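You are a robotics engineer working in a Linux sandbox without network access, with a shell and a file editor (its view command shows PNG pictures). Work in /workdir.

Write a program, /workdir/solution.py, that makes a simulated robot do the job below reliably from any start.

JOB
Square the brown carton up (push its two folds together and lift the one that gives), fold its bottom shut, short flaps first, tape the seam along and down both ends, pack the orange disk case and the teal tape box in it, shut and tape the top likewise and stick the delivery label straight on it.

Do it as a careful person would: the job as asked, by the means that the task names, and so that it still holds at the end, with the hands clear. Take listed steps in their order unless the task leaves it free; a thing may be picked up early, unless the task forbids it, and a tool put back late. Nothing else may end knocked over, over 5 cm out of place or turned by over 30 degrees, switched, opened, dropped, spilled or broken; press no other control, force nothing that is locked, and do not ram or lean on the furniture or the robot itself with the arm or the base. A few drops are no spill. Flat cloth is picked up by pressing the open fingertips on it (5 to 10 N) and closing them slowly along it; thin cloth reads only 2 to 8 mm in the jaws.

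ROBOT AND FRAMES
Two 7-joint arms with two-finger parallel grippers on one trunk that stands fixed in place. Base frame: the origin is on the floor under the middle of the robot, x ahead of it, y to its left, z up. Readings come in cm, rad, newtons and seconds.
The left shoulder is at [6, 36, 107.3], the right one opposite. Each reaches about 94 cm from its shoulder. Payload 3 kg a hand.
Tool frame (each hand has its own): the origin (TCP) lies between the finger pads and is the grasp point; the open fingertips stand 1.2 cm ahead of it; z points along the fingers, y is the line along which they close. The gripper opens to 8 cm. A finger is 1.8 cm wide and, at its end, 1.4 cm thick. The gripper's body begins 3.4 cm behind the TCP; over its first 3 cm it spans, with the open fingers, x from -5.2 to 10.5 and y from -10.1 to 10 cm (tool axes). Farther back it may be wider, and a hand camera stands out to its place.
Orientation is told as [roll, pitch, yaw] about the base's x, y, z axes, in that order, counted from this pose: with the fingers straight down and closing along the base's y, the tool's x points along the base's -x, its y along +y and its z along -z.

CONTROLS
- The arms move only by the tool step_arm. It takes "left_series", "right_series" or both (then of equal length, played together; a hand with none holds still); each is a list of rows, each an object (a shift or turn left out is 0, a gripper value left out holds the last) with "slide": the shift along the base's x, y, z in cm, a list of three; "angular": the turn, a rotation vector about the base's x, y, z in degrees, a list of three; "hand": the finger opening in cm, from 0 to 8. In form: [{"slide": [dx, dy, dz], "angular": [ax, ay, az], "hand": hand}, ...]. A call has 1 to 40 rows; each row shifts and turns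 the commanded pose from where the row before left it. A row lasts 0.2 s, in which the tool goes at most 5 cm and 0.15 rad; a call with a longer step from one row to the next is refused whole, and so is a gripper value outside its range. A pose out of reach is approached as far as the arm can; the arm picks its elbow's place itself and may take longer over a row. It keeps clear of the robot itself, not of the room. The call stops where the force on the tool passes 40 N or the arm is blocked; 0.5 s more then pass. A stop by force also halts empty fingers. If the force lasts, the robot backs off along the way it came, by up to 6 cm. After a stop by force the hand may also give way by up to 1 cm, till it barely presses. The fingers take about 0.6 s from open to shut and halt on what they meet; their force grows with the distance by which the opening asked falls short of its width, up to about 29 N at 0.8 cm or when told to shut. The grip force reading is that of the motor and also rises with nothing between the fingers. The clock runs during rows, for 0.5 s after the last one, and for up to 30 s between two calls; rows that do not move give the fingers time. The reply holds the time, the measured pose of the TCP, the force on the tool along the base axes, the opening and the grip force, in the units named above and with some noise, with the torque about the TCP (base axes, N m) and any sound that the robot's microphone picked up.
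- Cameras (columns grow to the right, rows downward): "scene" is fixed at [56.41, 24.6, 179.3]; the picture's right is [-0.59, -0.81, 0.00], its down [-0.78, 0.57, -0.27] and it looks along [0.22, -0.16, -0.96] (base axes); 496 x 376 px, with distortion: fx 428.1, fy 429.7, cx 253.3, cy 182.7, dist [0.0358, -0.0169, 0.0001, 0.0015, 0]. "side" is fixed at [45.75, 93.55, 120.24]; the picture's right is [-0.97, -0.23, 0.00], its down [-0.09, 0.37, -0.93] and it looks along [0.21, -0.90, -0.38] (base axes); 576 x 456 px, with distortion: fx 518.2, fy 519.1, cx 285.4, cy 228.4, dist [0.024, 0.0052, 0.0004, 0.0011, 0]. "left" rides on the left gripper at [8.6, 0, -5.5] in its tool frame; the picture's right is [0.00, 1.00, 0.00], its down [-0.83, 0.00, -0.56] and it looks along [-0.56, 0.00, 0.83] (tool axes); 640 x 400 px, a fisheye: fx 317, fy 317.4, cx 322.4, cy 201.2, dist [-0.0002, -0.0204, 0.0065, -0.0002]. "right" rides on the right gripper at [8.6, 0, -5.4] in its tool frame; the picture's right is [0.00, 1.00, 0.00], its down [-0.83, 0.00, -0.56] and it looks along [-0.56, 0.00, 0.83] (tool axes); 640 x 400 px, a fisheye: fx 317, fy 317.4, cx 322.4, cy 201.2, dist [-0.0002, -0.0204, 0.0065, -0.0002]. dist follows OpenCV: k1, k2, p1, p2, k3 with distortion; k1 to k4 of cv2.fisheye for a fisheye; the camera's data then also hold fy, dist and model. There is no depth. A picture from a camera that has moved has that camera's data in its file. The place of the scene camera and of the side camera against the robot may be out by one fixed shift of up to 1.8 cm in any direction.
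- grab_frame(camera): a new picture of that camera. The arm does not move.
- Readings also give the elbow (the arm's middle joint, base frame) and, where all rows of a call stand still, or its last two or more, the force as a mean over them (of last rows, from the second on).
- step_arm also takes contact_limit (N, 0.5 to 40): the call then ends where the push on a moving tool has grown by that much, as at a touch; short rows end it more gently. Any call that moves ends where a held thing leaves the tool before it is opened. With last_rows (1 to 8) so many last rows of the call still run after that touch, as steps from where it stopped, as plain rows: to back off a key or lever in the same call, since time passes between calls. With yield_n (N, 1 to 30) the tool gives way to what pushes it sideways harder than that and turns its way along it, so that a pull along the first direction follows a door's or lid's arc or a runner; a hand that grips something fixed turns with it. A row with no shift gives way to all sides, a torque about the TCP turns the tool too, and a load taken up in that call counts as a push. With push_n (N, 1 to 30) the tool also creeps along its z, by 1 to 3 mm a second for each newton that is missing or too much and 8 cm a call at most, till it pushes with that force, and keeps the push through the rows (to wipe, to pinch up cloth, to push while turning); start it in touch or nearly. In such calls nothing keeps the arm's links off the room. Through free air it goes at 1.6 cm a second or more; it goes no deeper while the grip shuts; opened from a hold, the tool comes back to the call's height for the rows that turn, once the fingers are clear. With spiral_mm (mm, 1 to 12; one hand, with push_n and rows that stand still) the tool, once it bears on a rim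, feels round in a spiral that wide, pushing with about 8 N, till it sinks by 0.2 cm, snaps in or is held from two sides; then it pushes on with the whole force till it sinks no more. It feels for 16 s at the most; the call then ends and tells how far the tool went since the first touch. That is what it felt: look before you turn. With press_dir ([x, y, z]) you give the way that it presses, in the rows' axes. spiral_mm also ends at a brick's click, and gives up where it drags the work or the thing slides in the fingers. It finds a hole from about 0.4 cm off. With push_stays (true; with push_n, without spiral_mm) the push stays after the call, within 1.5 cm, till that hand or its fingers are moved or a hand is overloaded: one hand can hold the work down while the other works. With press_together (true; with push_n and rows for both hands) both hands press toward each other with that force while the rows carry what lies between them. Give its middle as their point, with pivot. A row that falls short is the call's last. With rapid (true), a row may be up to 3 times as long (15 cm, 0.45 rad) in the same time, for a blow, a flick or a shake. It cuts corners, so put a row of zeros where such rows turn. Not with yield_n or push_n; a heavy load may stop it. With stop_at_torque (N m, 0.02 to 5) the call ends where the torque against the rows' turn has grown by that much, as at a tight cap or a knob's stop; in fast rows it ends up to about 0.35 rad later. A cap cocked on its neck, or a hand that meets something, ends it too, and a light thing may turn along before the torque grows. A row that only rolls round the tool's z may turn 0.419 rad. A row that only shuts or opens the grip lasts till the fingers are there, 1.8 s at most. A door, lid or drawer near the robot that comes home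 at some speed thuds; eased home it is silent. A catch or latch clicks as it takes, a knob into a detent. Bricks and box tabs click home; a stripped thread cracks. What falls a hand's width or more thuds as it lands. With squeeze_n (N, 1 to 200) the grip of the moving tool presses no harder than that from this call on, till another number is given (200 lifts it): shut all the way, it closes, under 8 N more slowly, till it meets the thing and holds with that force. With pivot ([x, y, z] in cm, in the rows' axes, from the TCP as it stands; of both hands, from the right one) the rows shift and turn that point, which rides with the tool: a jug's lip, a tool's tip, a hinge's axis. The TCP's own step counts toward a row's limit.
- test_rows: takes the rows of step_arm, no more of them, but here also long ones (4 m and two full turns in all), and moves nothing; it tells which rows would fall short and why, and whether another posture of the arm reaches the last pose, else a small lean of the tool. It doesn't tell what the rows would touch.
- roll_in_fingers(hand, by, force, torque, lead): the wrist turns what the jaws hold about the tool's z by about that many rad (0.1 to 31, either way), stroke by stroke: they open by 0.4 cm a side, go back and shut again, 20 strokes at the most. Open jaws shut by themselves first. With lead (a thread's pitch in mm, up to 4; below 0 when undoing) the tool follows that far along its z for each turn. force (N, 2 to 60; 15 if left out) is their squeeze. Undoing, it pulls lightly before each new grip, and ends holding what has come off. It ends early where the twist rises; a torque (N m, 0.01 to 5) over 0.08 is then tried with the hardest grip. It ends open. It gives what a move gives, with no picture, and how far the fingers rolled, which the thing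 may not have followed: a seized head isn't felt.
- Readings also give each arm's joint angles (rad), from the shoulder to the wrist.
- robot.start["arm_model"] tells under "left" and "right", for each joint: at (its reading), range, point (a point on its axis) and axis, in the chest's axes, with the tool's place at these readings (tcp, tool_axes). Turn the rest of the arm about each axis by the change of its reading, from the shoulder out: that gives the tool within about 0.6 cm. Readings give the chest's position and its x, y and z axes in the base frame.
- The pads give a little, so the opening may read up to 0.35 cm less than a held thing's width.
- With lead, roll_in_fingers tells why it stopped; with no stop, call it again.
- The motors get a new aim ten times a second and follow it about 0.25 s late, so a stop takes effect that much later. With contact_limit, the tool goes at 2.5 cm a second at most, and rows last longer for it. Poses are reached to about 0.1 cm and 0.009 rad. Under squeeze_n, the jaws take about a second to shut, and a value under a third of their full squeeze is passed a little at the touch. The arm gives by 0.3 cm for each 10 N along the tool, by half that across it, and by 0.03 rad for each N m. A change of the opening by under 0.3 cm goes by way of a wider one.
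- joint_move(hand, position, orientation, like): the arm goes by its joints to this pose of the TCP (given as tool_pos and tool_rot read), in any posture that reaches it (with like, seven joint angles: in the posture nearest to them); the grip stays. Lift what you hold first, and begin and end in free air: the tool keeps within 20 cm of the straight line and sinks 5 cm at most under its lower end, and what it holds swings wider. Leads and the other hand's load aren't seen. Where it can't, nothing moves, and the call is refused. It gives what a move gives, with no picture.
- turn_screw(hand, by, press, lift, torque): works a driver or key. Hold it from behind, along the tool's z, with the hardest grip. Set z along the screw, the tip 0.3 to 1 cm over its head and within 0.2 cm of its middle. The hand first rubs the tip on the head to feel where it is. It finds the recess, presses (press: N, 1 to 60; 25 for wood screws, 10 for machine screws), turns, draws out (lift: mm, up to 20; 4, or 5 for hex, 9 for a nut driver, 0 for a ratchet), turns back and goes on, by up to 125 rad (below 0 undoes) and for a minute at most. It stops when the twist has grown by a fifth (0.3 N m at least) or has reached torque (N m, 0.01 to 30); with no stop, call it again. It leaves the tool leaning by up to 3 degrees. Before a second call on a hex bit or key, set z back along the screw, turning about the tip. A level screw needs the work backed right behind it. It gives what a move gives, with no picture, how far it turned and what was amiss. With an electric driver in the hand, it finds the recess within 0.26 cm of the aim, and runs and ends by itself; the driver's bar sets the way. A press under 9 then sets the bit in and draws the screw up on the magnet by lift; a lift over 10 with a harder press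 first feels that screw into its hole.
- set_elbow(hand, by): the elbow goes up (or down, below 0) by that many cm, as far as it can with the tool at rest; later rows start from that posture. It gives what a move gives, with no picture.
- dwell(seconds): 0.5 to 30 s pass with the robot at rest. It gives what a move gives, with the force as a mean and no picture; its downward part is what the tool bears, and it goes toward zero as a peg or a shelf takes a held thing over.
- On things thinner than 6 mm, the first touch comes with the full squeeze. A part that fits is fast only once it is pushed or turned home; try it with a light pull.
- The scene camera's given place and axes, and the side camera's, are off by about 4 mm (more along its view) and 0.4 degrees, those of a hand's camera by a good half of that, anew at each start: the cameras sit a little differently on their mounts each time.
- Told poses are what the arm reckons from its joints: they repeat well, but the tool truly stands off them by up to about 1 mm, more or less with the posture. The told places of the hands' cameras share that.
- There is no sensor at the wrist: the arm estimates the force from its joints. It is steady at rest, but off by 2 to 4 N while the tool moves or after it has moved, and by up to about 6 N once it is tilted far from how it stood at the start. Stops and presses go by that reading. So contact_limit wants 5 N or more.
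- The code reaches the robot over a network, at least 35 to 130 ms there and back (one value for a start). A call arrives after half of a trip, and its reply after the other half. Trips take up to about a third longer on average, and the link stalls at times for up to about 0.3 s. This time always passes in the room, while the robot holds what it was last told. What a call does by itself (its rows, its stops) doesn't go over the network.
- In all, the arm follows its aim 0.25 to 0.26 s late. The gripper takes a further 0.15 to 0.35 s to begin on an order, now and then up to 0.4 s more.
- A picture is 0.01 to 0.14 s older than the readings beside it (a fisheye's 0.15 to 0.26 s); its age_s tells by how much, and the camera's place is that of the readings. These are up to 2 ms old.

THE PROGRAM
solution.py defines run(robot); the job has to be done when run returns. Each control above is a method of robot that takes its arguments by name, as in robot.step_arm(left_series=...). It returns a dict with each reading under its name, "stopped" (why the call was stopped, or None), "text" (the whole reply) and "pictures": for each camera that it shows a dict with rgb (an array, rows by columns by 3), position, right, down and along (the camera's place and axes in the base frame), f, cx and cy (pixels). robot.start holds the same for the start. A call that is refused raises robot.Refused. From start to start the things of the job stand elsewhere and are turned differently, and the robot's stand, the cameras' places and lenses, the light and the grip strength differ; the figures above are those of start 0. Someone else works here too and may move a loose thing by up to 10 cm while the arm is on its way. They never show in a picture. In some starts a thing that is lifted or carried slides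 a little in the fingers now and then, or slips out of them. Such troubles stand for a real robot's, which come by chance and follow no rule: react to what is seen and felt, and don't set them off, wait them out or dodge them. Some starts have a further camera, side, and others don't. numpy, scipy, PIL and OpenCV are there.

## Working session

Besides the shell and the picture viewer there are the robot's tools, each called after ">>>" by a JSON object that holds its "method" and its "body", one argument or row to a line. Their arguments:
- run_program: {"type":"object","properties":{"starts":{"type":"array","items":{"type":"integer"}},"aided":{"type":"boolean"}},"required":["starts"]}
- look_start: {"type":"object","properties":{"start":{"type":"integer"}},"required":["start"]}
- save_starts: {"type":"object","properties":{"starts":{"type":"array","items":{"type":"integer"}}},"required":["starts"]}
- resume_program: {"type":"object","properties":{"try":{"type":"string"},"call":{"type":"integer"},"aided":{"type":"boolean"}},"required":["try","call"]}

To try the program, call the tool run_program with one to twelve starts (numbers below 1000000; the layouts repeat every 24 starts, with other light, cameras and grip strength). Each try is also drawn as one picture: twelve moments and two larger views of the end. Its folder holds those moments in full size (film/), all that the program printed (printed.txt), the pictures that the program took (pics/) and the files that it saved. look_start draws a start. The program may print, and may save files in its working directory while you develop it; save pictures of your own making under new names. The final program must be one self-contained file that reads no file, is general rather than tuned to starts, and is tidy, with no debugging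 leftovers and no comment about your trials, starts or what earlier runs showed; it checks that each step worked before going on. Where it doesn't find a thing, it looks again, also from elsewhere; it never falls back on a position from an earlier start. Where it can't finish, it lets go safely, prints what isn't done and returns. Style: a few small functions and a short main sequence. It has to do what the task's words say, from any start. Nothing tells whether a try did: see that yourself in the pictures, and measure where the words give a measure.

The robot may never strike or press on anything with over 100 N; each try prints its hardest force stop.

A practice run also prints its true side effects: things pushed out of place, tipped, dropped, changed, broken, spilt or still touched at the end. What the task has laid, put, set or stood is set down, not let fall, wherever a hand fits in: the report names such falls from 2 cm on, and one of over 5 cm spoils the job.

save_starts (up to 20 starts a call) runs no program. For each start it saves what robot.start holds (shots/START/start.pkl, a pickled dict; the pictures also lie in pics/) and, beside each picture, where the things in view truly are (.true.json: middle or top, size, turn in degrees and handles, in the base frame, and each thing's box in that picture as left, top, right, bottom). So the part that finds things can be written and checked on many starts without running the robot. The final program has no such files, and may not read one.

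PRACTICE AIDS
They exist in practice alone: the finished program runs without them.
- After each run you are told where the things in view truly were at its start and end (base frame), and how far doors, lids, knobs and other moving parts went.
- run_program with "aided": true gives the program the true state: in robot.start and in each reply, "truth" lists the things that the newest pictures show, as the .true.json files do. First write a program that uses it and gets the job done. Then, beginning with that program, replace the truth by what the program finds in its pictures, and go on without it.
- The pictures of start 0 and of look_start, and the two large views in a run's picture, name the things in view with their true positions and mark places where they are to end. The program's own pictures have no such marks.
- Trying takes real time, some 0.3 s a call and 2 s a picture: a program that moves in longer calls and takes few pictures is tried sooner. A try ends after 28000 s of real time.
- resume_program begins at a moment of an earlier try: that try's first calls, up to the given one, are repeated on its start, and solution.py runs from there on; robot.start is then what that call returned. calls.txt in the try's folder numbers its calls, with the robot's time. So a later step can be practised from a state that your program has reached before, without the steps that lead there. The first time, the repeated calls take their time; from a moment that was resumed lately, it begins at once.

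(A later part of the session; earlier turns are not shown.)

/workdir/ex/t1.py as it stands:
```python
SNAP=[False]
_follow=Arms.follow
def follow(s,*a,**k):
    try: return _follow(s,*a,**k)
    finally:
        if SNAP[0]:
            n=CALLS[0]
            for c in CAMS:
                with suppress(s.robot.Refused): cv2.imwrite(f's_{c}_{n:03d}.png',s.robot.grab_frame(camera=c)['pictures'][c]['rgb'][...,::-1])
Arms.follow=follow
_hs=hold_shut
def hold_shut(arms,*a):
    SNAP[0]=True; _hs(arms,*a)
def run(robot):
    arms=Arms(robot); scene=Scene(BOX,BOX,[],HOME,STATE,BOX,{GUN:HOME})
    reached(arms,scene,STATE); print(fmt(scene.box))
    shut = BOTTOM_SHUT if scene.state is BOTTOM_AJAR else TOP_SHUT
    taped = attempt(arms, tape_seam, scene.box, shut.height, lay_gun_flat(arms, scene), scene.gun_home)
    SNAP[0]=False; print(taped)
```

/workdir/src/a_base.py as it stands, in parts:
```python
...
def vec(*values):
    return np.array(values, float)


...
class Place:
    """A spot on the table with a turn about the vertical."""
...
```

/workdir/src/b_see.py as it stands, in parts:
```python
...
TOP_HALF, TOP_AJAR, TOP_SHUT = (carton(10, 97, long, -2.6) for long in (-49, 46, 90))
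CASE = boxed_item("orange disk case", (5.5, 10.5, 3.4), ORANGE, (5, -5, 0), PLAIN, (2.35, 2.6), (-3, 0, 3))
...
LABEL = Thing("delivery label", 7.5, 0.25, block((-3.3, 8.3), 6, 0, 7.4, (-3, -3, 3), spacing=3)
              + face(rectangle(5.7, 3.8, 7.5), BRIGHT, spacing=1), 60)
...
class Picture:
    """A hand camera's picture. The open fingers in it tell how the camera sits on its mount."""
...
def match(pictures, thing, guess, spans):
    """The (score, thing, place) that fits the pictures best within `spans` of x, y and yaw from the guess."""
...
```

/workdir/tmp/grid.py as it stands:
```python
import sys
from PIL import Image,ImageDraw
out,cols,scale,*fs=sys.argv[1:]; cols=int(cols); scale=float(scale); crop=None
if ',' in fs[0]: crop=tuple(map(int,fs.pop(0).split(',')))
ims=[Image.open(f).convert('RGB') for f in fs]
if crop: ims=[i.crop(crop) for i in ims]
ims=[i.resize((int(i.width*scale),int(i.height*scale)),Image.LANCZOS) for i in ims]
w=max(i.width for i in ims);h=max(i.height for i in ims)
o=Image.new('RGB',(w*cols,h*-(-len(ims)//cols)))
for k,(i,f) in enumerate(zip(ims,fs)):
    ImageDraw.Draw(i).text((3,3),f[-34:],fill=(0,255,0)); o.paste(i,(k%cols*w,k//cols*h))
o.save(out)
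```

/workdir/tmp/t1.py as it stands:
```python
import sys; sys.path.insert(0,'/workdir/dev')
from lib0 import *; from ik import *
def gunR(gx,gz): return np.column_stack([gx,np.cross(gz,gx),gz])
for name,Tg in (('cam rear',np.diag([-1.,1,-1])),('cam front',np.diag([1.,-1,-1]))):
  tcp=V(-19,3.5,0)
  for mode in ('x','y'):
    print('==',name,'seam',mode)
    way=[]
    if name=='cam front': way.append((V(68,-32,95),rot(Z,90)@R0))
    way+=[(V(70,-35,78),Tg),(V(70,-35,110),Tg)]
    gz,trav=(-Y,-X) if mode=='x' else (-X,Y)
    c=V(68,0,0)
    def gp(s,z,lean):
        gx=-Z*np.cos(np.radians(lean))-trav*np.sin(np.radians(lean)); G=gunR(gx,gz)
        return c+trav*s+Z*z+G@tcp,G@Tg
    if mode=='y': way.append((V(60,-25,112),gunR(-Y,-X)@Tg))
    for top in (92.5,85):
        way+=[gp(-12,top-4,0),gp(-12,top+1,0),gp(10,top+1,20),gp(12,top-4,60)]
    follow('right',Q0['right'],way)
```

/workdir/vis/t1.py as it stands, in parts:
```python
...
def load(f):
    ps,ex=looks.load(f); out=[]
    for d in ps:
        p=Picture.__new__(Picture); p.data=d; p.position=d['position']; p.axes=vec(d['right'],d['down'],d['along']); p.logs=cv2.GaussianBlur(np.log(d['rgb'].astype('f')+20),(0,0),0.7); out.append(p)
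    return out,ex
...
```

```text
truly, parts that move: brown carton front bottom flap turns from 90 (shut) to 0 (open) degrees: 0 at the start, -2 to 90.5 on the way, 90 at the end; brown carton left bottom flap turns from 90 (shut) to 0 (open) degrees: 0 at the start, 0 to 164 on the way, 89.9 at the end; brown carton back bottom flap turns from 90 (shut) to 0 (open) degrees: 0 at the start, 0 to 90.5 on the way, 90 at the end; brown carton right bottom flap turns from 90 (shut) to 0 (open) degrees: -0 at the start, -0 to 164.7 on the way, 94.4 at the end; brown carton left wall turns from 90 (shut) to 0 (open) degrees: 2 at the start, 2 to 135 on the way, 87.4 at the end; brown carton back wall turns from 90 (shut) to 0 (open) degrees: 178 at the start, 45 to 178 on the way, 92.6 at the end; brown carton right wall turns from 90 (shut) to 0 (open) degrees: 2 at the start, 2 to 135 on the way, 87.4 at the end; brown carton left top flap turns from 90 (shut) to 0 (open) degrees: 0 at the start, -50.5 to 167.2 on the way, 99.4 at the end

start 90: the program ran to its end; ended at 946 s after 412 calls; force stops 0; side effects: none; picture: runs/083_start90/film.png
truly, at the start (base frame, cm): brown carton middle [65.9, -9.1, 75.2], turned -80.0 degrees; orange disk case middle [74.2, 8.9, 76.7], turned 116.0 degrees; brown carton inside top [61.8, -9.8, 82.8], turned -80.0 degrees; teal tape box middle [68.0, 22.8, 76.2], turned -166.0 degrees; delivery label middle [91.4, 7.6, 82.5], turned -76.0 degrees; brown carton front bottom flap middle [57.4, -10.6, 75.2], turned to 0.0 degrees (shut 90.0, open 0.0); brown carton left bottom flap middle [57.3, -7.6, 75.8], turned to 0.0 degrees (shut 90.0, open 0.0); brown carton back bottom flap middle [60.1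, -25.4, 76.1], turned to 0.0 degrees (shut 90.0, open 0.0); brown carton right bottom flap middle [61.0, -28.3, 75.4], turned to -0.0 degrees (shut 90.0, open 0.0); brown carton left wall middle [65.4, -6.1, 75.8], turned to 2.0 degrees (shut 90.0, open 0.0); brown carton back wall middle [68.6, -23.8, 76.1], turned to 178.0 degrees (shut 90.0, open 0.0); brown carton right wall middle [69.1, -26.8, 75.4], turned to 2.0 degrees (shut 90.0, open 0.0); brown carton left top flap middle [73.5, -4.6, 75.8], turned to 0.0 degrees (shut 90.0, open 0.0); brown carton front top flap middle [74.4, -7.5, 75.2], turned to 0.0 degrees (shut 90.0, open 0.0); brown carton back top flap middle [77.1, -22.3, 76.1], turned to 0.0 degrees (shut 90.0, open 0.0); brown carton right top flap middle [77.2, -25.3, 75.4], turned to -0.0 degrees (shut 90.0, open 0.0)
truly, at the end (base frame, cm): brown carton middle [70.3, -17.9, 80.0], turned 176.0 degrees; orange disk case middle [70.5, -9.4, 77.1], turned -5.0 degrees; brown carton inside top [70.8, -10.2, 75.8], turned 176.0 degrees; teal tape box middle [70.5, -9.5, 80.0], turned -5.0 degrees; delivery label middle [66.7, -7.1, 85.0], turned -91.0 degrees; brown carton back top flap middle [70.5, -6.3, 84.8], turned to 90.4 degrees (shut 90.0, open 0.0); brown carton front top flap middle [70.6, -14.0, 84.8], turned to 90.4 degrees (shut 90.0, open 0.0); brown carton right top flap middle [63.6, -9.6, 83.8], turned to 99.1 degrees (shut 90.0, open 0.0); brown carton back wall middle [70.7, -2.5, 80.0], turned to 92.6 degrees (shut 90.0, open 0.0); brown carton right wall middle [59.9, -9.5, 80.0], turned to 87.4 degrees (shut 90.0, open 0.0); brown carton left top flap middle [77.4, -10.8, 83.9], turned to 98.3 degrees (shut 90.0, open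 0.0); brown carton right bottom flap middle [63.7, -9.6, 75.8], turned to 93.6 degrees (shut 90.0, open 0.0); brown carton back bottom flap middle [70.4, -6.3, 75.2], turned to 89.9 degrees (shut 90.0, open 0.0); brown carton front bottom flap middle [70.6, -14.0, 75.2], turned to 89.9 degrees (shut 90.0, open 0.0); brown carton left wall middle [81.2, -10.9, 80.0], turned to 87.4 degrees (shut 90.0, open 0.0); brown carton left bottom flap middle [77.4, -10.8, 75.8], turned to 93.5 degrees (shut 90.0, open 0.0)
truly, parts that move: brown carton front bottom flap turns from 90 (shut) to 0 (open) degrees: 0 at the start, -2 to 90.5 on the way, 89.9 at the end; brown carton left bottom flap turns from 90 (shut) to 0 (open) degrees: 0 at the start, 0 to 164.3 on the way, 93.5 at the end; brown carton back bottom flap turns from 90 (shut) to 0 (open) degrees: 0 at the start, 0 to 90.5 on the way, 89.9 at the end; brown carton right bottom flap turns from 90 (shut) to 0 (open) degrees: -0 at the start, -0 to 164.4 on the way, 93.6 at the end; brown carton left wall turns from 90 (shut) to 0 (open) degrees: 2 at the start, 2 to 135 on the way, 87.4 at the end; brown carton back wall turns from 90 (shut) to 0 (open) degrees: 178 at the start, 45 to 178 on the way, 92.6 at the end; brown carton right wall turns from 90 (shut) to 0 (open) degrees: 2 at the start, 2 to 135 on the way, 87.4 at the end; brown carton left top flap turns from 90 (shut) to 0 (open) degrees: 0 at the start, -48 to 165.9 on the way, 98.3 at the end

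start 91: the program ran to its end; ended at 967 s after 423 calls; force stops 0; side effects: none; picture: runs/083_start91/film.png
truly, at the start (base frame, cm): brown carton middle [69.7, 8.1, 75.2], turned -106.0 degrees; orange disk case middle [59.4, 28.9, 76.7], turned 31.0 degrees; brown carton inside top [65.7, 9.2, 82.8], turned -106.0 degrees; teal tape box middle [71.1, 27.8, 76.2], turned 166.0 degrees; delivery label middle [85.9, 36.7, 82.5], turned -118.0 degrees; brown carton back wall middle [65.7, -6.3, 76.1], turned to 178.0 degrees (shut 90.0, open 0.0); brown carton back bottom flap middle [57.4, -4.0, 76.1], turned to 0.0 degrees (shut 90.0, open 0.0); brown carton right bottom flap middle [57.0, -7.0, 75.4], turned to -0.0 degrees (shut 90.0, open 0.0); brown carton back top flap middle [74.1, -8.6, 76.1], turned to 0.0 degrees (shut 90.0, open 0.0); brown carton front bottom flap middle [61.4, 10.4, 75.2], turned to 0.0 degrees (shut 90.0, open 0.0); brown carton left wall middle [70.5, 11.0, 75.8], turned to 2.0 degrees (shut 90.0, open 0.0); brown carton left bottom flap middle [62.6, 13.2, 75.8], turned to 0.0 degrees (shut 90.0, open 0.0); brown carton front top flap middle [78.1, 5.8, 75.2], turned to 0.0 degrees (shut 90.0, open 0.0); red tape gun middle [78.4, -28.6, 77.9], turned -4.0 degrees; brown carton left top flap middle [78.5, 8.8, 75.8], turned to 0.0 degrees (shut 90.0, open 0.0)
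truly, at the end (base frame, cm): brown carton middle [65.9, -7.2, 80.0], turned -179.0 degrees; orange disk case middle [65.5, 1.6, 77.2], turned 1.0 degrees; brown carton inside top [65.8, 0.4, 75.8], turned -179.0 degrees; teal tape box middle [65.4, 1.5, 80.1], turned 0.0 degrees; delivery label middle [65.3, 3.9, 85.0], turned -89.0 degrees; brown carton back top flap middle [65.1, 4.3, 84.8], turned to 90.4 degrees (shut 90.0, open 0.0); brown carton front top flap middle [65.9, -3.4, 84.8], turned to 90.5 degrees (shut 90.0, open 0.0); brown carton right top flap middle [58.6, 0.5, 84.0], turned to 96.6 degrees (shut 90.0, open 0.0); brown carton back wall middle [65.1, 8.1, 80.0], turned to 92.6 degrees (shut 90.0, open 0.0); brown carton right wall middle [54.8, 0.3, 80.0], turned to 87.4 degrees (shut 90.0, open 0.0); brown carton left top flap middle [72.4, 0.4, 83.7], turned to 101.5 degrees (shut 90.0, open 0.0); brown carton right bottom flap middle [58.6, 0.5, 75.9], turned to 94.4 degrees (shut 90.0, open 0.0); brown carton back bottom flap middle [65.1, 4.3, 75.2], turned to 90.0 degrees (shut 90.0, open 0.0); brown carton front bottom flap middle [65.9, -3.4, 75.2], turned to 90.0 degrees (shut 90.0, open 0.0); brown carton left wall middle [76.2, 0.6, 80.0], turned to 87.4 degrees (shut 90.0, open 0.0); brown carton left bottom flap middle [72.4, 0.4, 75.5], turned to 89.7 degrees (shut 90.0, open 0.0)
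truly, parts that move: brown carton back wall turns from 90 (shut) to 0 (open) degrees: 178 at the start, 45 to 178 on the way, 92.6 at the end; brown carton back bottom flap turns from 90 (shut) to 0 (open) degrees: 0 at the start, 0 to 90.5 on the way, 90 at the end; brown carton right bottom flap turns from 90 (shut) to 0 (open) degrees: -0 at the start, -0 to 164.9 on the way, 94.4 at the end; brown carton back top flap turns from 90 (shut) to 0 (open) degrees: 0 at the start, -97.5 to 90.5 on the way, 90.4 at the end; brown carton front bottom flap turns from 90 (shut) to 0 (open) degrees: 0 at the start, -2 to 90.5 on the way, 90 at the end; brown carton left wall turns from 90 (shut) to 0 (open) degrees: 2 at the start, 2 to 135 on the way, 87.4 at the end; brown carton left bottom flap turns from 90 (shut) to 0 (open) degrees: 0 at the start, 0 to 164.1 on the way, 89.7 at the end; brown carton front top flap turns from 90 (shut) to 0 (open) degrees: 0 at the start, -98 to 90.6 on the way, 90.5 at the end
tape_seam: stopped in row 1 (right hand): the held thing left the tool; the commanded pose is now the measured one

start 92: the program ran to its end; ended at 920 s after 403 calls; force stops 0; side effects: none; picture: runs/083_start92/film.png
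truly, at the start (base frame, cm): brown carton middle [71.7, -6.6, 75.2], turned -89.0 degrees; orange disk case middle [61.3, 18.3, 76.7], turned -102.0 degrees; brown carton inside top [67.5, -6.7, 82.8], turned -89.0 degrees; teal tape box middle [78.7, 15.6, 76.2], turned 64.0 degrees; delivery label middle [91.0, 8.7, 82.5], turned -69.0 degrees; brown carton back bottom flap middle [63.3, -21.7, 76.1], turned to 0.0 degrees (shut 90.0, open 0.0); brown carton right bottom flap middle [63.7, -24.7, 75.4], turned to -0.0 degrees (shut 90.0, open 0.0); brown carton front bottom flap middle [63.0, -6.7, 75.2], turned to 0.0 degrees (shut 90.0, open 0.0); brown carton left bottom flap middle [63.4, -3.7, 75.8], turned to 0.0 degrees (shut 90.0, open 0.0); brown carton back wall middle [71.9, -21.6, 76.1], turned to 178.0 degrees (shut 90.0, open 0.0); brown carton right wall middle [72.0, -24.6, 75.4], turned to 2.0 degrees (shut 90.0, open 0.0); brown carton left wall middle [71.6, -3.6, 75.8], turned to 2.0 degrees (shut 90.0, open 0.0); brown carton back top flap middle [80.6, -21.4, 76.1], turned to 0.0 degrees (shut 90.0, open 0.0); red tape gun middle [70.9, -39.5, 77.9], turned 7.0 degrees; brown carton front top flap middle [80.3, -6.4, 75.2], turned to 0.0 degrees (shut 90.0, open 0.0); brown carton left top flap middle [79.9, -3.4, 75.8], turned to 0.0 degrees (shut 90.0, open 0.0)
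truly, at the end (base frame, cm): brown carton middle [65.9, -18.7, 80.0], turned 179.0 degrees; orange disk case middle [65.8, -10.1, 77.1], turned 179.0 degrees; brown carton inside top [66.1, -11.0, 75.8], turned 179.0 degrees; teal tape box middle [65.9, -10.0, 80.0], turned -2.0 degrees; delivery label middle [65.1, -7.3, 85.0], turned -91.0 degrees; brown carton back top flap middle [65.6, -7.1, 84.8], turned to 90.3 degrees (shut 90.0, open 0.0); brown carton front top flap middle [66.0, -14.9, 84.8], turned to 90.4 degrees (shut 90.0, open 0.0); brown carton right top flap middle [58.9, -10.7, 83.9], turned to 97.6 degrees (shut 90.0, open 0.0); brown carton back wall middle [65.7, -3.3, 80.0], turned to 92.6 degrees (shut 90.0, open 0.0); brown carton right wall middle [55.1, -10.7, 80.0], turned to 87.4 degrees (shut 90.0, open 0.0); brown carton left top flap middle [72.7, -11.3, 83.9], turned to 98.5 degrees (shut 90.0, open 0.0); brown carton right bottom flap middle [58.9, -10.7, 75.9], turned to 94.5 degrees (shut 90.0, open 0.0); brown carton back bottom flap middle [65.6, -7.1, 75.2], turned to 89.9 degrees (shut 90.0, open 0.0); brown carton front bottom flap middle [66.0, -14.9, 75.2], turned to 89.9 degrees (shut 90.0, open 0.0); brown carton left wall middle [76.5, -11.3, 80.0], turned to 87.4 degrees (shut 90.0, open 0.0); red tape gun middle [71.3, -39.5, 77.9], turned 8.0 degrees
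truly, parts that move: brown carton back bottom flap turns from 90 (shut) to 0 (open) degrees: 0 at the start, 0 to 90.5 on the way, 89.9 at the end; brown carton right bottom flap turns from 90 (shut) to 0 (open) degrees: -0 at the start, -0 to 165 on the way, 94.5 at the end; brown carton front bottom flap turns from 90 (shut) to 0 (open) degrees: 0 at the start, -2 to 90.5 on the way, 89.9 at the end; brown carton left bottom flap turns from 90 (shut) to 0 (open) degrees: 0 at the start, 0 to 161.8 on the way, 93 at the end; brown carton back wall turns from 90 (shut) to 0 (open) degrees: 178 at the start, 45.1 to 178 on the way, 92.6 at the end; brown carton right wall turns from 90 (shut) to 0 (open) degrees: 2 at the start, 2 to 134.9 on the way, 87.4 at the end; brown carton left wall turns from 90 (shut) to 0 (open) degrees: 2 at the start, 2 to 134.9 on the way, 87.4 at the end; brown carton back top flap turns from 90 (shut) to 0 (open) degrees: 0 at the start, -98.9 to 90.5 on the way, 90.3 at the end

start 93: the program ran to its end; ended at 932 s after 413 calls; force stops 1, the hardest at 40 N; side effects: none; picture: runs/083_start93/film.png
truly, at the start (base frame, cm): brown carton middle [66.6, -15.0, 75.2], turned -98.0 degrees; orange disk case middle [65.6, 4.2, 76.7], turned 127.0 degrees; brown carton inside top [62.4, -14.4, 82.8], turned -98.0 degrees; teal tape box middle [60.5, 16.9, 76.2], turned 28.0 degrees; delivery label middle [89.7, 13.7, 82.5], turned -119.0 degrees; brown carton back bottom flap middle [55.9, -28.6, 76.1], turned to 0.0 degrees (shut 90.0, open 0.0); brown carton right bottom flap middle [55.9, -31.7, 75.4], turned to -0.0 degrees (shut 90.0, open 0.0); brown carton back wall middle [64.4, -29.9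, 76.1], turned to 178.0 degrees (shut 90.0, open 0.0); brown carton right wall middle [64.0, -32.9, 75.4], turned to 2.0 degrees (shut 90.0, open 0.0); label feeder middle [92.0, 12.5, 78.7], turned -119.0 degrees; brown carton front bottom flap middle [58.1, -13.8, 75.2], turned to 0.0 degrees (shut 90.0, open 0.0); brown carton left bottom flap middle [58.9, -10.9, 75.8], turned to 0.0 degrees (shut 90.0, open 0.0); brown carton back top flap middle [73.0, -31.1, 76.1], turned to 0.0 degrees (shut 90.0, open 0.0); brown carton right top flap middle [72.2, -34.0, 75.4], turned to -0.0 degrees (shut 90.0, open 0.0); brown carton left wall middle [67.0, -12.1, 75.8], turned to 2.0 degrees (shut 90.0, open 0.0); brown carton left top flap middle [75.2, -13.2, 75.8], turned to 0.0 degrees (shut 90.0, open 0.0)
truly, at the end (base frame, cm): brown carton middle [65.0, -14.7, 80.0], turned 179.0 degrees; orange disk case middle [64.8, -6.1, 77.0], turned 0.0 degrees; brown carton inside top [65.1, -7.1, 75.8], turned 179.0 degrees; teal tape box middle [64.7, -6.2, 79.9], turned -180.0 degrees; delivery label middle [64.4, -3.3, 85.0], turned -90.0 degrees; brown carton back top flap middle [64.5, -3.2, 84.8], turned to 90.4 degrees (shut 90.0, open 0.0); brown carton front top flap middle [65.0, -10.9, 84.8], turned to 90.4 degrees (shut 90.0, open 0.0); brown carton right top flap middle [57.8, -6.8, 84.0], turned to 96.7 degrees (shut 90.0, open 0.0); brown carton back wall middle [64.5, 0.6, 80.0], turned to 92.6 degrees (shut 90.0, open 0.0); brown carton right wall middle [54.1, -6.9, 80.0], turned to 87.4 degrees (shut 90.0, open 0.0); brown carton left top flap middle [71.7, -7.3, 83.8], turned to 98.9 degrees (shut 90.0, open 0.0); brown carton right bottom flap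 middle [57.9, -6.8, 75.8], turned to 93.1 degrees (shut 90.0, open 0.0); brown carton back bottom flap middle [64.5, -3.2, 75.2], turned to 90.0 degrees (shut 90.0, open 0.0); brown carton front bottom flap middle [65.0, -10.9, 75.2], turned to 90.0 degrees (shut 90.0, open 0.0); brown carton left wall middle [75.4, -7.2, 80.0], turned to 87.4 degrees (shut 90.0, open 0.0); brown carton left bottom flap middle [71.6, -7.3, 75.6], turned to 89.9 degrees (shut 90.0, open 0.0)
truly, parts that move: brown carton back bottom flap turns from 90 (shut) to 0 (open) degrees: 0 at the start, 0 to 90.5 on the way, 90 at the end; brown carton right bottom flap turns from 90 (shut) to 0 (open) degrees: -0 at the start, -0 to 163 on the way, 93.1 at the end; brown carton back wall turns from 90 (shut) to 0 (open) degrees: 178 at the start, 45 to 178 on the way, 92.6 at the end; brown carton right wall turns from 90 (shut) to 0 (open) degrees: 2 at the start, 2 to 135 on the way, 87.4 at the end; brown carton front bottom flap turns from 90 (shut) to 0 (open) degrees: 0 at the start, -2 to 90.5 on the way, 90 at the end; brown carton left bottom flap turns from 90 (shut) to 0 (open) degrees: 0 at the start, 0 to 166 on the way, 89.9 at the end; brown carton back top flap turns from 90 (shut) to 0 (open) degrees: 0 at the start, -97.4 to 90.5 on the way, 90.4 at the end; brown carton right top flap turns from 90 (shut) to 0 (open) degrees: -0 at the start, -52.1 to 163.1 on the way, 96.7 at the end
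slide: stopped in row 30 (left hand): the force on the tool passed its limit at 40 N (the readings are from after the stop); the commanded pose is now the measured one

start 94: the program ran to its end; ended at 889 s after 395 calls; force stops 0; side effects: none; picture: runs/083_start94/film.png
truly, at the start (base frame, cm): brown carton middle [73.5, -9.1, 75.2], turned -97.0 degrees; orange disk case middle [78.3, 14.6, 76.7], turned -92.0 degrees; brown carton inside top [69.3, -8.5, 82.8], turned -97.0 degrees; teal tape box middle [60.0, 9.9, 76.2], turned 11.0 degrees; delivery label middle [90.8, 11.6, 82.5], turned -115.0 degrees; brown carton back bottom flap middle [63.0, -22.9, 76.1], turned to 0.0 degrees (shut 90.0, open 0.0); brown carton right bottom flap middle [63.1, -25.9, 75.4], turned to -0.0 degrees (shut 90.0, open 0.0); brown carton back wall middle [71.6, -23.9, 76.1], turned to 178.0 degrees (shut 90.0, open 0.0); brown carton right wall middle [71.2, -27.0, 75.4], turned to 2.0 degrees (shut 90.0, open 0.0); brown carton back top flap middle [80.2, -25.0, 76.1], turned to 0.0 degrees (shut 90.0, open 0.0); red tape gun middle [72.5, -42.1, 77.9], turned 2.0 degrees; brown carton front bottom flap middle [64.9, -8.0, 75.2], turned to 0.0 degrees (shut 90.0, open 0.0); brown carton left bottom flap middle [65.7, -5.1, 75.8], turned to 0.0 degrees (shut 90.0, open 0.0); brown carton left wall middle [73.8, -6.1, 75.8], turned to 2.0 degrees (shut 90.0, open 0.0); brown carton front top flap middle [82.0, -10.1, 75.2], turned to 0.0 degrees (shut 90.0, open 0.0); brown carton left top flap middle [82.0, -7.1, 75.8], turned to 0.0 degrees (shut 90.0, open 0.0)
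truly, at the end (base frame, cm): brown carton middle [65.5, -14.6, 80.0], turned -178.0 degrees; orange disk case middle [65.0, -6.1, 77.0], turned -178.0 degrees; brown carton inside top [65.2, -7.0, 75.8], turned -178.0 degrees; teal tape box middle [64.9, -6.0, 79.9], turned -178.0 degrees; delivery label middle [65.7, -3.4, 85.0], turned -88.0 degrees; brown carton back top flap middle [64.4, -3.1, 84.8], turned to 90.4 degrees (shut 90.0, open 0.0); brown carton front top flap middle [65.4, -10.8, 84.8], turned to 90.4 degrees (shut 90.0, open 0.0); brown carton right top flap middle [58.0, -7.0, 83.8], turned to 98.7 degrees (shut 90.0, open 0.0); brown carton back wall middle [64.3, 0.7, 80.0], turned to 92.6 degrees (shut 90.0, open 0.0); brown carton right wall middle [54.2, -7.3, 80.0], turned to 87.4 degrees (shut 90.0, open 0.0); brown carton left top flap middle [71.8, -6.9, 83.9], turned to 97.8 degrees (shut 90.0, open 0.0); brown carton right bottom flap middle [58.0, -7.0, 75.8], turned to 93.8 degrees (shut 90.0, open 0.0); brown carton back bottom flap middle [64.4, -3.1, 75.2], turned to 90.0 degrees (shut 90.0, open 0.0); brown carton front bottom flap middle [65.4, -10.8, 75.2], turned to 90.0 degrees (shut 90.0, open 0.0); brown carton left wall middle [75.6, -6.6, 80.0], turned to 87.4 degrees (shut 90.0, open 0.0); brown carton left bottom flap middle [71.8, -6.9, 75.7], turned to 92.7 degrees (shut 90.0, open 0.0)
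truly, parts that move: brown carton back bottom flap turns from 90 (shut) to 0 (open) degrees: 0 at the start, 0 to 90.5 on the way, 90 at the end; brown carton right bottom flap turns from 90 (shut) to 0 (open) degrees: -0 at the start, -0 to 164 on the way, 93.8 at the end; brown carton back wall turns from 90 (shut) to 0 (open) degrees: 178 at the start, 45 to 178 on the way, 92.6 at the end; brown carton right wall turns from 90 (shut) to 0 (open) degrees: 2 at the start, 2 to 135 on the way, 87.4 at the end; brown carton back top flap turns from 90 (shut) to 0 (open) degrees: 0 at the start, -98.7 to 90.5 on the way, 90.4 at the end; brown carton front bottom flap turns from 90 (shut) to 0 (open) degrees: 0 at the start, -2 to 90.5 on the way, 90 at the end; brown carton left bottom flap turns from 90 (shut) to 0 (open) degrees: 0 at the start, 0 to 162 on the way, 92.7 at the end; brown carton left wall turns from 90 (shut) to 0 (open) degrees: 2 at the start, 2 to 135 on the way, 87.4 at the end

start 95: the program ran to its end; ended at 1035 s after 463 calls; force stops 0; side effects: none; picture: runs/083_start95/film.png
truly, at the start (base frame, cm): brown carton middle [73.4, -11.4, 75.2], turned -79.0 degrees; orange disk case middle [74.1, 6.4, 76.7], turned -115.0 degrees; brown carton inside top [69.2, -12.2, 82.8], turned -79.0 degrees; teal tape box middle [61.2, 16.2, 76.2], turned 96.0 degrees; delivery label middle [89.0, 7.7, 82.5], turned -100.0 degrees; brown carton back bottom flap middle [67.9, -27.8, 76.1], turned to 0.0 degrees (shut 90.0, open 0.0); brown carton right bottom flap middle [68.8, -30.6, 75.4], turned to -0.0 degrees (shut 90.0, open 0.0); brown carton front bottom flap middle [64.9, -13.1, 75.2], turned to 0.0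 degrees (shut 90.0, open 0.0); brown carton left bottom flap middle [64.7, -10.0, 75.8], turned to 0.0 degrees (shut 90.0, open 0.0); brown carton back wall middle [76.3, -26.0, 76.1], turned to 178.0 degrees (shut 90.0, open 0.0); brown carton left wall middle [72.8, -8.4, 75.8], turned to 2.0 degrees (shut 90.0, open 0.0); brown carton right wall middle [76.9, -29.0, 75.4], turned to 2.0 degrees (shut 90.0, open 0.0); red tape gun middle [70.5, -49.1, 77.9], turned -1.0 degrees; brown carton left top flap middle [80.8, -6.8, 75.8], turned to 0.0 degrees (shut 90.0, open 0.0); label feeder middle [91.6, 7.2, 78.7], turned -100.0 degrees
truly, at the end (base frame, cm): brown carton middle [66.1, -14.8, 80.0], turned -180.0 degrees; orange disk case middle [65.7, -6.2, 77.0], turned -180.0 degrees; brown carton inside top [66.1, -7.1, 75.8], turned -180.0 degrees; teal tape box middle [65.7, -6.1, 79.9], turned 1.0 degrees; delivery label middle [65.7, -3.5, 85.0], turned -90.0 degrees; brown carton back top flap middle [65.4, -3.2, 84.8], turned to 90.4 degrees (shut 90.0, open 0.0); brown carton front top flap middle [66.1, -10.9, 84.8], turned to 90.4 degrees (shut 90.0, open 0.0); brown carton right top flap middle [58.8, -7.0, 83.8], turned to 99.6 degrees (shut 90.0, open 0.0); brown carton back wall middle [65.4, 0.6, 80.0], turned to 92.6 degrees (shut 90.0, open 0.0); brown carton right wall middle [55.0, -7.1, 80.0], turned to 87.4 degrees (shut 90.0, open 0.0); brown carton left top flap middle [72.6, -7.2, 83.9], turned to 98.1 degrees (shut 90.0, open 0.0); brown carton right bottom flap middle [58.8, -7.0, 75.9], turned to 94.7 degrees (shut 90.0, open 0.0); brown carton back bottom flap middle [65.4, -3.2, 75.2], turned to 90.0 degrees (shut 90.0, open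 0.0); brown carton front bottom flap middle [66.1, -10.9, 75.2], turned to 90.0 degrees (shut 90.0, open 0.0); brown carton left wall middle [76.4, -7.0, 80.0], turned to 87.4 degrees (shut 90.0, open 0.0); brown carton left bottom flap middle [72.6, -7.2, 75.9], turned to 94.9 degrees (shut 90.0, open 0.0)
truly, parts that move: brown carton back bottom flap turns from 90 (shut) to 0 (open) degrees: 0 at the start, 0 to 90.5 on the way, 90 at the end; brown carton right bottom flap turns from 90 (shut) to 0 (open) degrees: -0 at the start, -0 to 165.5 on the way, 94.7 at the end; brown carton front bottom flap turns from 90 (shut) to 0 (open) degrees: 0 at the start, -2 to 90.5 on the way, 90 at the end; brown carton left bottom flap turns from 90 (shut) to 0 (open) degrees: 0 at the start, 0 to 165.5 on the way, 94.9 at the end; brown carton back wall turns from 90 (shut) to 0 (open) degrees: 178 at the start, 45 to 178 on the way, 92.6 at the end; brown carton left wall turns from 90 (shut) to 0 (open) degrees: 2 at the start, 2 to 135 on the way, 87.4 at the end; brown carton right wall turns from 90 (shut) to 0 (open) degrees: 2 at the start, 2 to 135 on the way, 87.4 at the end; brown carton left top flap turns from 90 (shut) to 0 (open) degrees: 0 at the start, -41.6 to 165.2 on the way, 98.1 at the end
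slide: the fingertips met nothing
put_in: stopped in row 16 (left hand): the held thing left the tool; the commanded pose is now the measured one
```

```bash
cd /workdir && cat vis/ends.py | head -50; ls runs/083_start90/pics | tail -24 | grep png | tr '\n' ' '
```

```text
import sys; sys.path+=['/workdir/vis']
from t1 import *
ims=[]
for f in sys.argv[1:]:
    pics,ex=load(f); box=Place(**ex['found']); top=ex['top']
    for p in pics:
        sg=np.sign(p.position[0]-box.x)
        g=lattice(sg*10.85,np.arange(-8,8,.08),top-np.arange(-.5,10.5,.08))[0].transpose(1,0,2)
        pts=vec(box.x,box.y,75)+g@rot(Z,box.yaw).T
        c=p.colours((pts-p.position)@p.axes.T); im=np.clip((np.exp(c)-20)*1.5,0,255).astype('u1')[...,::-1].copy()
        r=c[...,0]-c[...,2]; d=r[:,88:112].mean(1)-np.r_[r[:,30:50].T,r[:,150:170].T].mean(0)
        print(f[5:],'far' if sg>0 else 'near',' '.join(f'{v:.2f}' for v in d[12:110:6]))
        for k in range(0,11): cv2.line(im,(0,int((k+.5)/.08)),(14 if k%5==0 else 6,int((k+.5)/.08)),(255,255,255))
        cv2.putText(im,f[5:].replace('start','').replace('.pkl','')+(' far' if sg>0 else ' near'),(3,132),0,.4,(0,255,255)); ims.append(im)
looks.sheet('tmp/o.png',ims,6,1)
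385_right.png 391_left.png 394_left.png 395_right.png 403_left.png 404_right.png 409_left.png 413_left.png 455_left.png 456_right.png 460_left.png 461_right.png 
```

View /workdir/runs/083_start90/film.png

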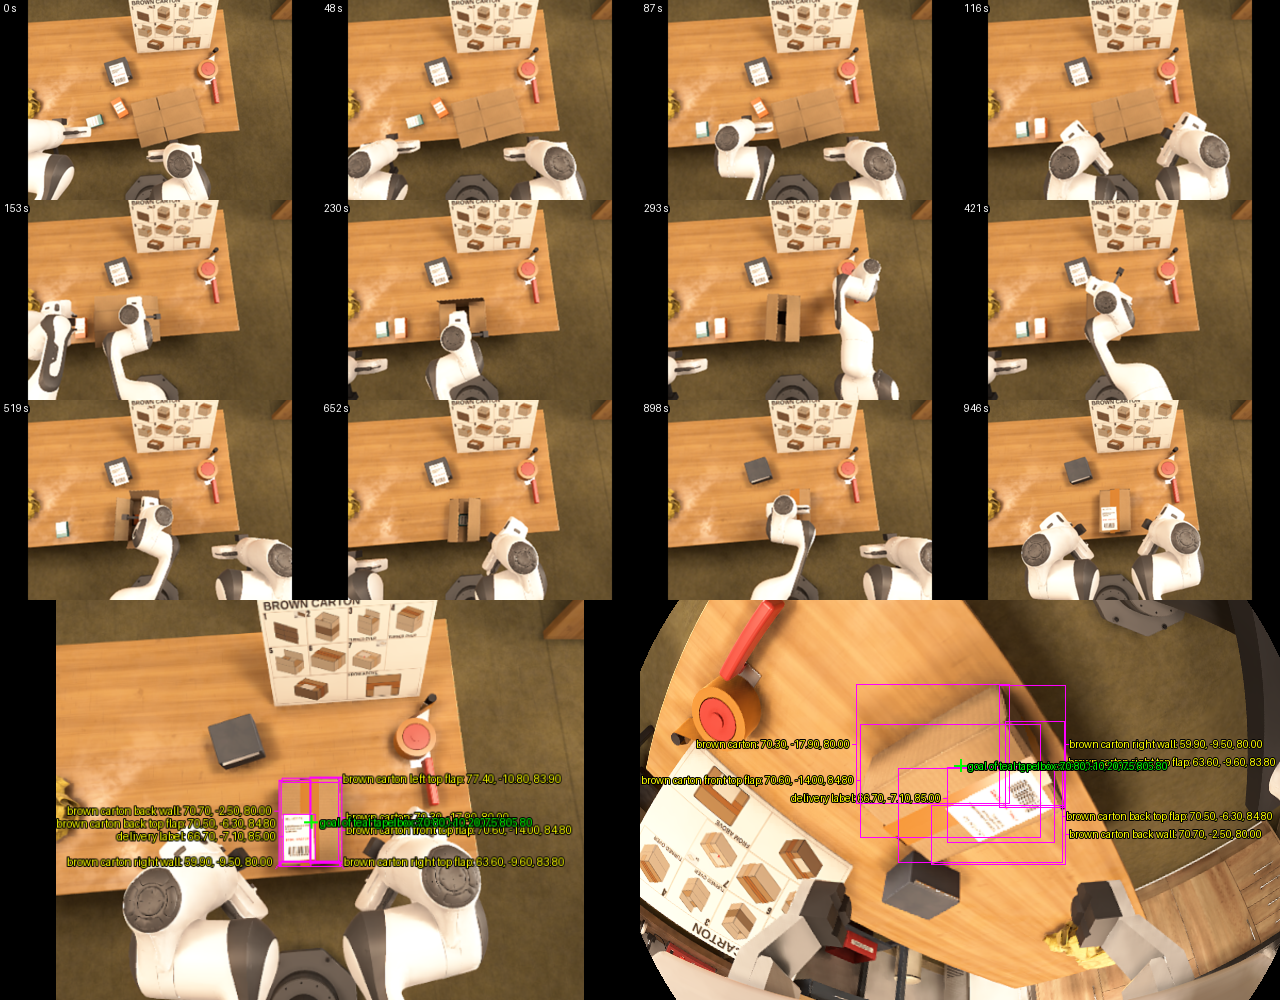

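```bash
cd /workdir && python3 tmp/grid.py tmp/g.png 3 0.7 runs/083_start90/pics/{391_left,394_left,395_right,403_left,404_right,409_left,413_left,455_left,456_right}.png; sed -n '340,375p' runs/083_start90/calls.txt | tr '\n' ';'
```

```text
340 798.5 s grab_frame;341 799.7 s step_arm;342 804.7 s step_arm;343 808.0 s step_arm;344 809.1 s dwell;345 809.1 s grab_frame;346 812.0 s step_arm;347 813.0 s dwell;348 813.1 s grab_frame;349 813.2 s grab_frame;350 822.5 s step_arm;351 823.9 s step_arm;352 830.9 s step_arm;353 832.9 s step_arm;354 835.6 s step_arm;355 841.0 s step_arm;356 842.1 s dwell;357 842.1 s grab_frame;358 842.3 s grab_frame;359 847.4 s step_arm;360 850.1 s step_arm;361 851.2 s dwell;362 851.2 s grab_frame;363 853.0 s step_arm;364 856.9 s step_arm;365 858.0 s dwell;366 858.0 s grab_frame;367 860.1 s step_arm;368 862.2 s step_arm;369 864.2 s step_arm;370 865.4 s step_arm;371 870.4 s step_arm;372 871.5 s step_arm;373 874.0 s step_arm;374 877.8 s step_arm;375 880.3 s step_arm;
```

View /workdir/tmp/g.png

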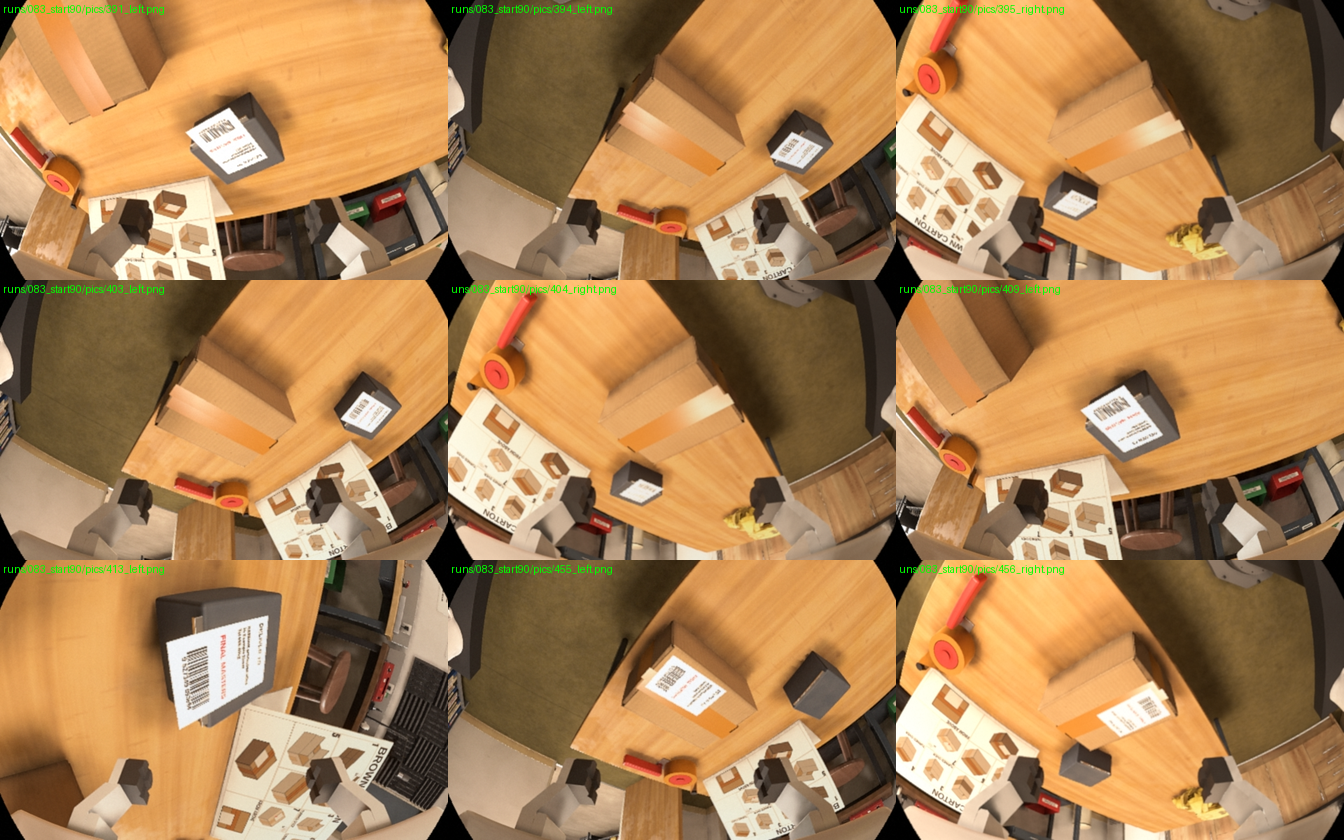

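```bash
cd /workdir && cat vis/nose.py | head -30; cat vis/t1.py | head -30; ls runs/083_start93/pics | grep png | head -30 | tr '\n' ' '; head -50 runs/083_start93/calls.txt | tr '\n' ';'
```

```text
import sys,json; sys.path+=['/workdir/vis']
from t1 import *
from PIL import Image
from multiprocessing import Pool
def lp(f):
    d=json.load(open(f+'.json')); d['rgb']=np.array(Image.open(f+'.png'))[...,:3]
    p=Picture.__new__(Picture); p.data=d; p.position=vec(*d['position']); p.axes=vec(d['right'],d['down'],d['along']); p.logs=cv2.GaussianBlur(np.log(d['rgb'].astype('f')+20),(0,0),0.7); return p
P='/workdir/runs/063_start62/pics/'
pics=[lp(P+n) for n in ('327_right','330_right','339_right','342_right')]
def one(a):
    roll,slope,h=a
    s,_,p=match(pics,moved(tape_gun(),h,rot(Y,-slope)@rot(X,roll)),Place(73,-42,43),(4,4,20))
    return s,a,p
if __name__=='__main__':
    r=Pool(4).map(one,[(ro,s,h) for ro in (270,) for s in range(-42,-60,-3) for h in np.arange(12,14.1,.4)])
    for s,a,p in sorted(r,key=lambda q:-q[0])[:6]: print(round(s,2),a,p)
import sys,os,time,glob; sys.path+=['/workdir/dev','/workdir/tmp']
import looks
exec(open('/workdir/src/a_base.py').read()+open('/workdir/src/b_see.py').read())
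def load(f):
    ps,ex=looks.load(f); out=[]
    for d in ps:
        p=Picture.__new__(Picture); p.data=d; p.position=d['position']; p.axes=vec(d['right'],d['down'],d['along']); p.logs=cv2.GaussianBlur(np.log(d['rgb'].astype('f')+20),(0,0),0.7); out.append(p)
    return out,ex
if __name__=='__main__':
  for f,k in (('035_start14/look01',TUBE),('035_start14/look04',BOTTOM_HALF),('035_start14/look06',GUN),('035_start14/look07',BOTTOM_SHUT),('038_start14/look03',SPREAD),('038_start14/look04',CASE)):
    pics,ex=load(glob.glob(f'/workdir/runs/{f}*')[0]); T=Place(**ex['true']); g=Place(T.x+2.3,T.y-3.1,T.yaw+7); t=time.time()
    s,_,p=match(pics,k,g,(12,12,45)); print(f,f'{s:.2f} {p.x-T.x:5.2f} {p.y-T.y:5.2f} {p.yaw-T.yaw:4.1f}',round(time.time()-t,1))
def recal(pics):
    for p in pics:
        tcp,axes,_=p.data['tool']; seen=tcp; p.position=vec(*p.data['told'])
        for step, reach in ((0.15, 0.2), (0.04, 0.1), (0.015, 0.06)):
            origins = seen + step * lattice(*[range(-6, 7)] * 3).reshape(-1, 3)
            scores = agreement([p], FINGER_PADS, origins, axes, reach); seen = origins[np.argmax(scores)]
        if scores.max()>FINGER_PADS.least: p.position+=tcp-seen
    return pics
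000_left.png 000_right.png 000_scene.png 000_side.png 003_left.png 004_right.png 009_right.png 013_right.png 018_left.png 023_left.png 027_left.png 042_left.png 045_left.png 046_right.png 051_left.png 063_left.png 068_left.png 080_left.png 084_left.png 085_right.png 095_left.png 096_right.png 109_left.png 110_right.png 120_left.png 121_right.png 130_left.png 131_right.png 143_left.png 144_right.png 1 2.5 s step_arm;2 3.6 s dwell;3 3.7 s grab_frame;4 3.8 s grab_frame;5 29.5 s step_arm;6 33.0 s step_arm;7 34.0 s dwell;8 34.1 s grab_frame;9 37.3 s step_arm;10 38.3 s dwell;11 38.4 s grab_frame;12 42.0 s step_arm;13 45.2 s step_arm;14 46.2 s dwell;15 46.3 s grab_frame;16 47.8 s step_arm;17 50.1 s step_arm;18 51.2 s dwell;19 51.2 s grab_frame;20 52.5 s step_arm;21 53.5 s step_arm;22 54.6 s dwell;23 54.6 s grab_frame;24 56.0 s step_arm;25 57.7 s step_arm;26 61.8 s step_arm;27 70.4 s step_arm;28 76.8 s step_arm;29 77.8 s step_arm;30 80.3 s step_arm;31 81.1 s step_arm;32 84.8 s step_arm;33 85.9 s dwell;34 86.0 s grab_frame;35 88.3 s step_arm;36 89.3 s dwell;37 89.4 s grab_frame;38 89.5 s grab_frame;39 94.6 s step_arm;40 97.0 s step_arm;41 98.0 s dwell;42 98.1 s grab_frame;43 99.6 s step_arm;44 103.1 s step_arm;45 107.1 s step_arm;46 110.9 s step_arm;47 112.5 s step_arm;48 113.2 s step_arm;49 114.8 s step_arm;50 115.8 s dwell;
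```

View /workdir/runs/083_start93/film.png

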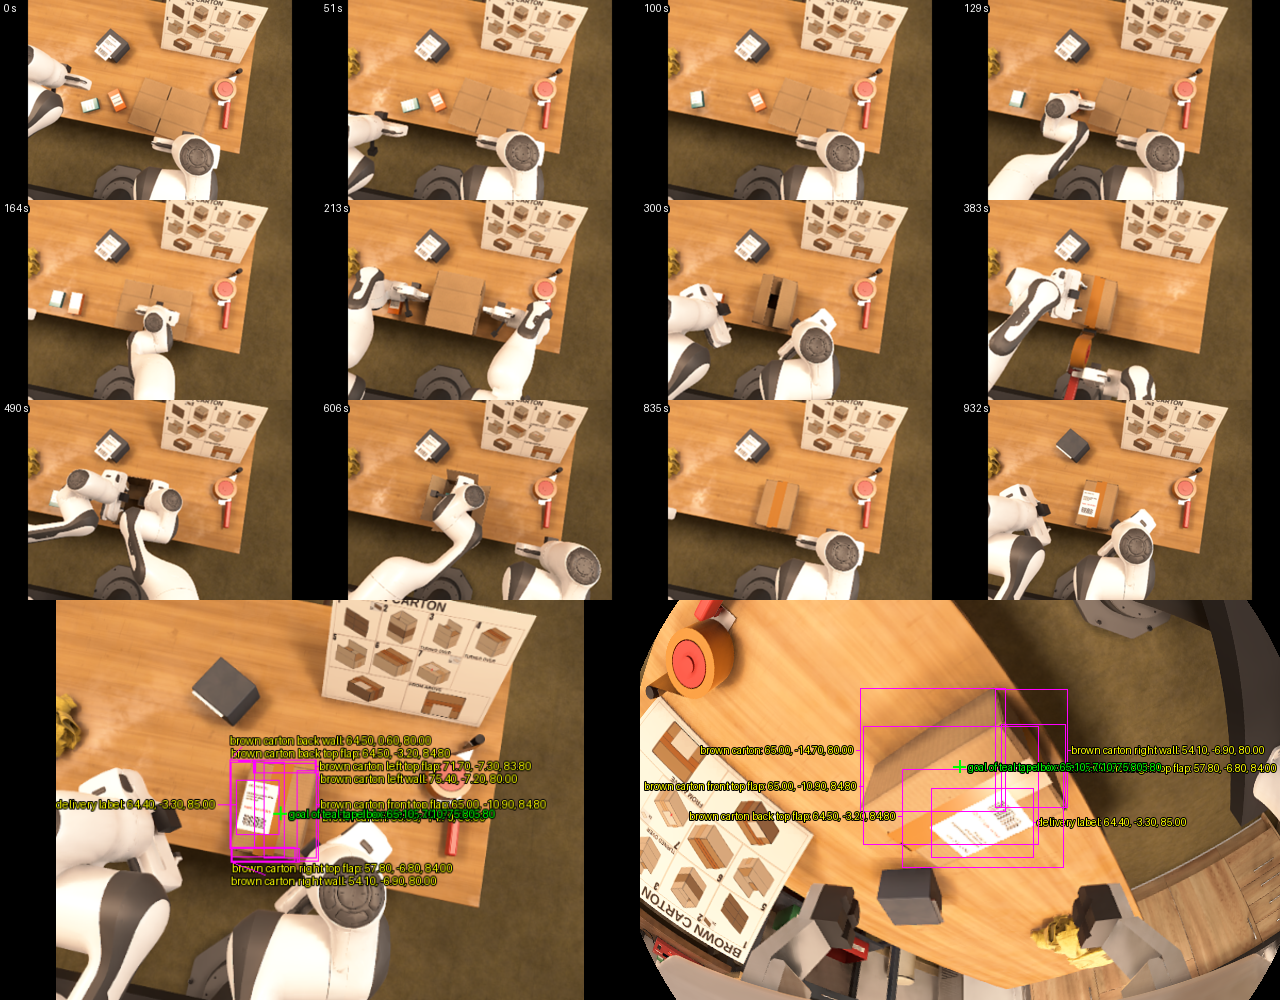

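```bash
cd /workdir && cat > vis/lp.py <<'E'
import sys,json; sys.path+=['/workdir/vis']
from t1 import *
from PIL import Image
def lp(f):
    d=json.load(open(f+'.json')); d['rgb']=np.array(Image.open(f+'.png'))[...,:3]
    p=Picture.__new__(Picture); p.data=d; p.position=vec(*d['position']); p.axes=vec(d['right'],d['down'],d['along']); p.logs=cv2.GaussianBlur(np.log(d['rgb'].astype('f')+20),(0,0),0.7); return p
def show(pics,thing,guess,spans=(8,8,15)):
    s,_,p=match([lp(f) for f in pics],thing,guess,spans); print([f[-9:] for f in pics],f'{s:.2f} {p.x:.1f} {p.y:.1f} {p.yaw:.1f}'); return p
E
cat > vis/q.py <<'E'
from lp import *
P='/workdir/runs/083_start90/pics/'
for n in (('394_left','395_right'),('403_left','404_right'),('409_left',),('413_left',),('455_left','456_right')): show([P+k for k in n],TOP_SHUT,Place(67,-10))
show([P+'409_left'],LABEL,Place(91,7,14))
P='/workdir/runs/083_start93/pics/'
for n in ('018_left','051_left'): show([P+n],CASE,Place(65,4,127),(12,12,40))
show([P+'063_left'],CASE,Place(62,25,100),(16,20,60))
E
cd vis && python3 q.py; cd ..; python3 tmp/grid.py tmp/g.png 2 0.8 runs/083_start93/pics/{051_left,063_left}.png runs/083_start90/film/1[01]*.png
```

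```text
['/394_left', '395_right'] 0.52 66.8 -4.8 -4.0
['/403_left', '404_right'] 0.51 66.9 -10.7 -0.8
['/409_left'] 0.53 67.3 -10.8 -0.8
['/413_left'] 0.39 66.0 -3.4 -9.3
['/455_left', '456_right'] 0.52 70.4 -10.3 -3.8
['/409_left'] 0.64 91.3 7.6 14.0
['/018_left'] 0.68 65.6 3.8 126.4
['/051_left'] 0.55 65.1 3.8 128.1
['/063_left'] 0.67 65.7 3.6 127.2
```

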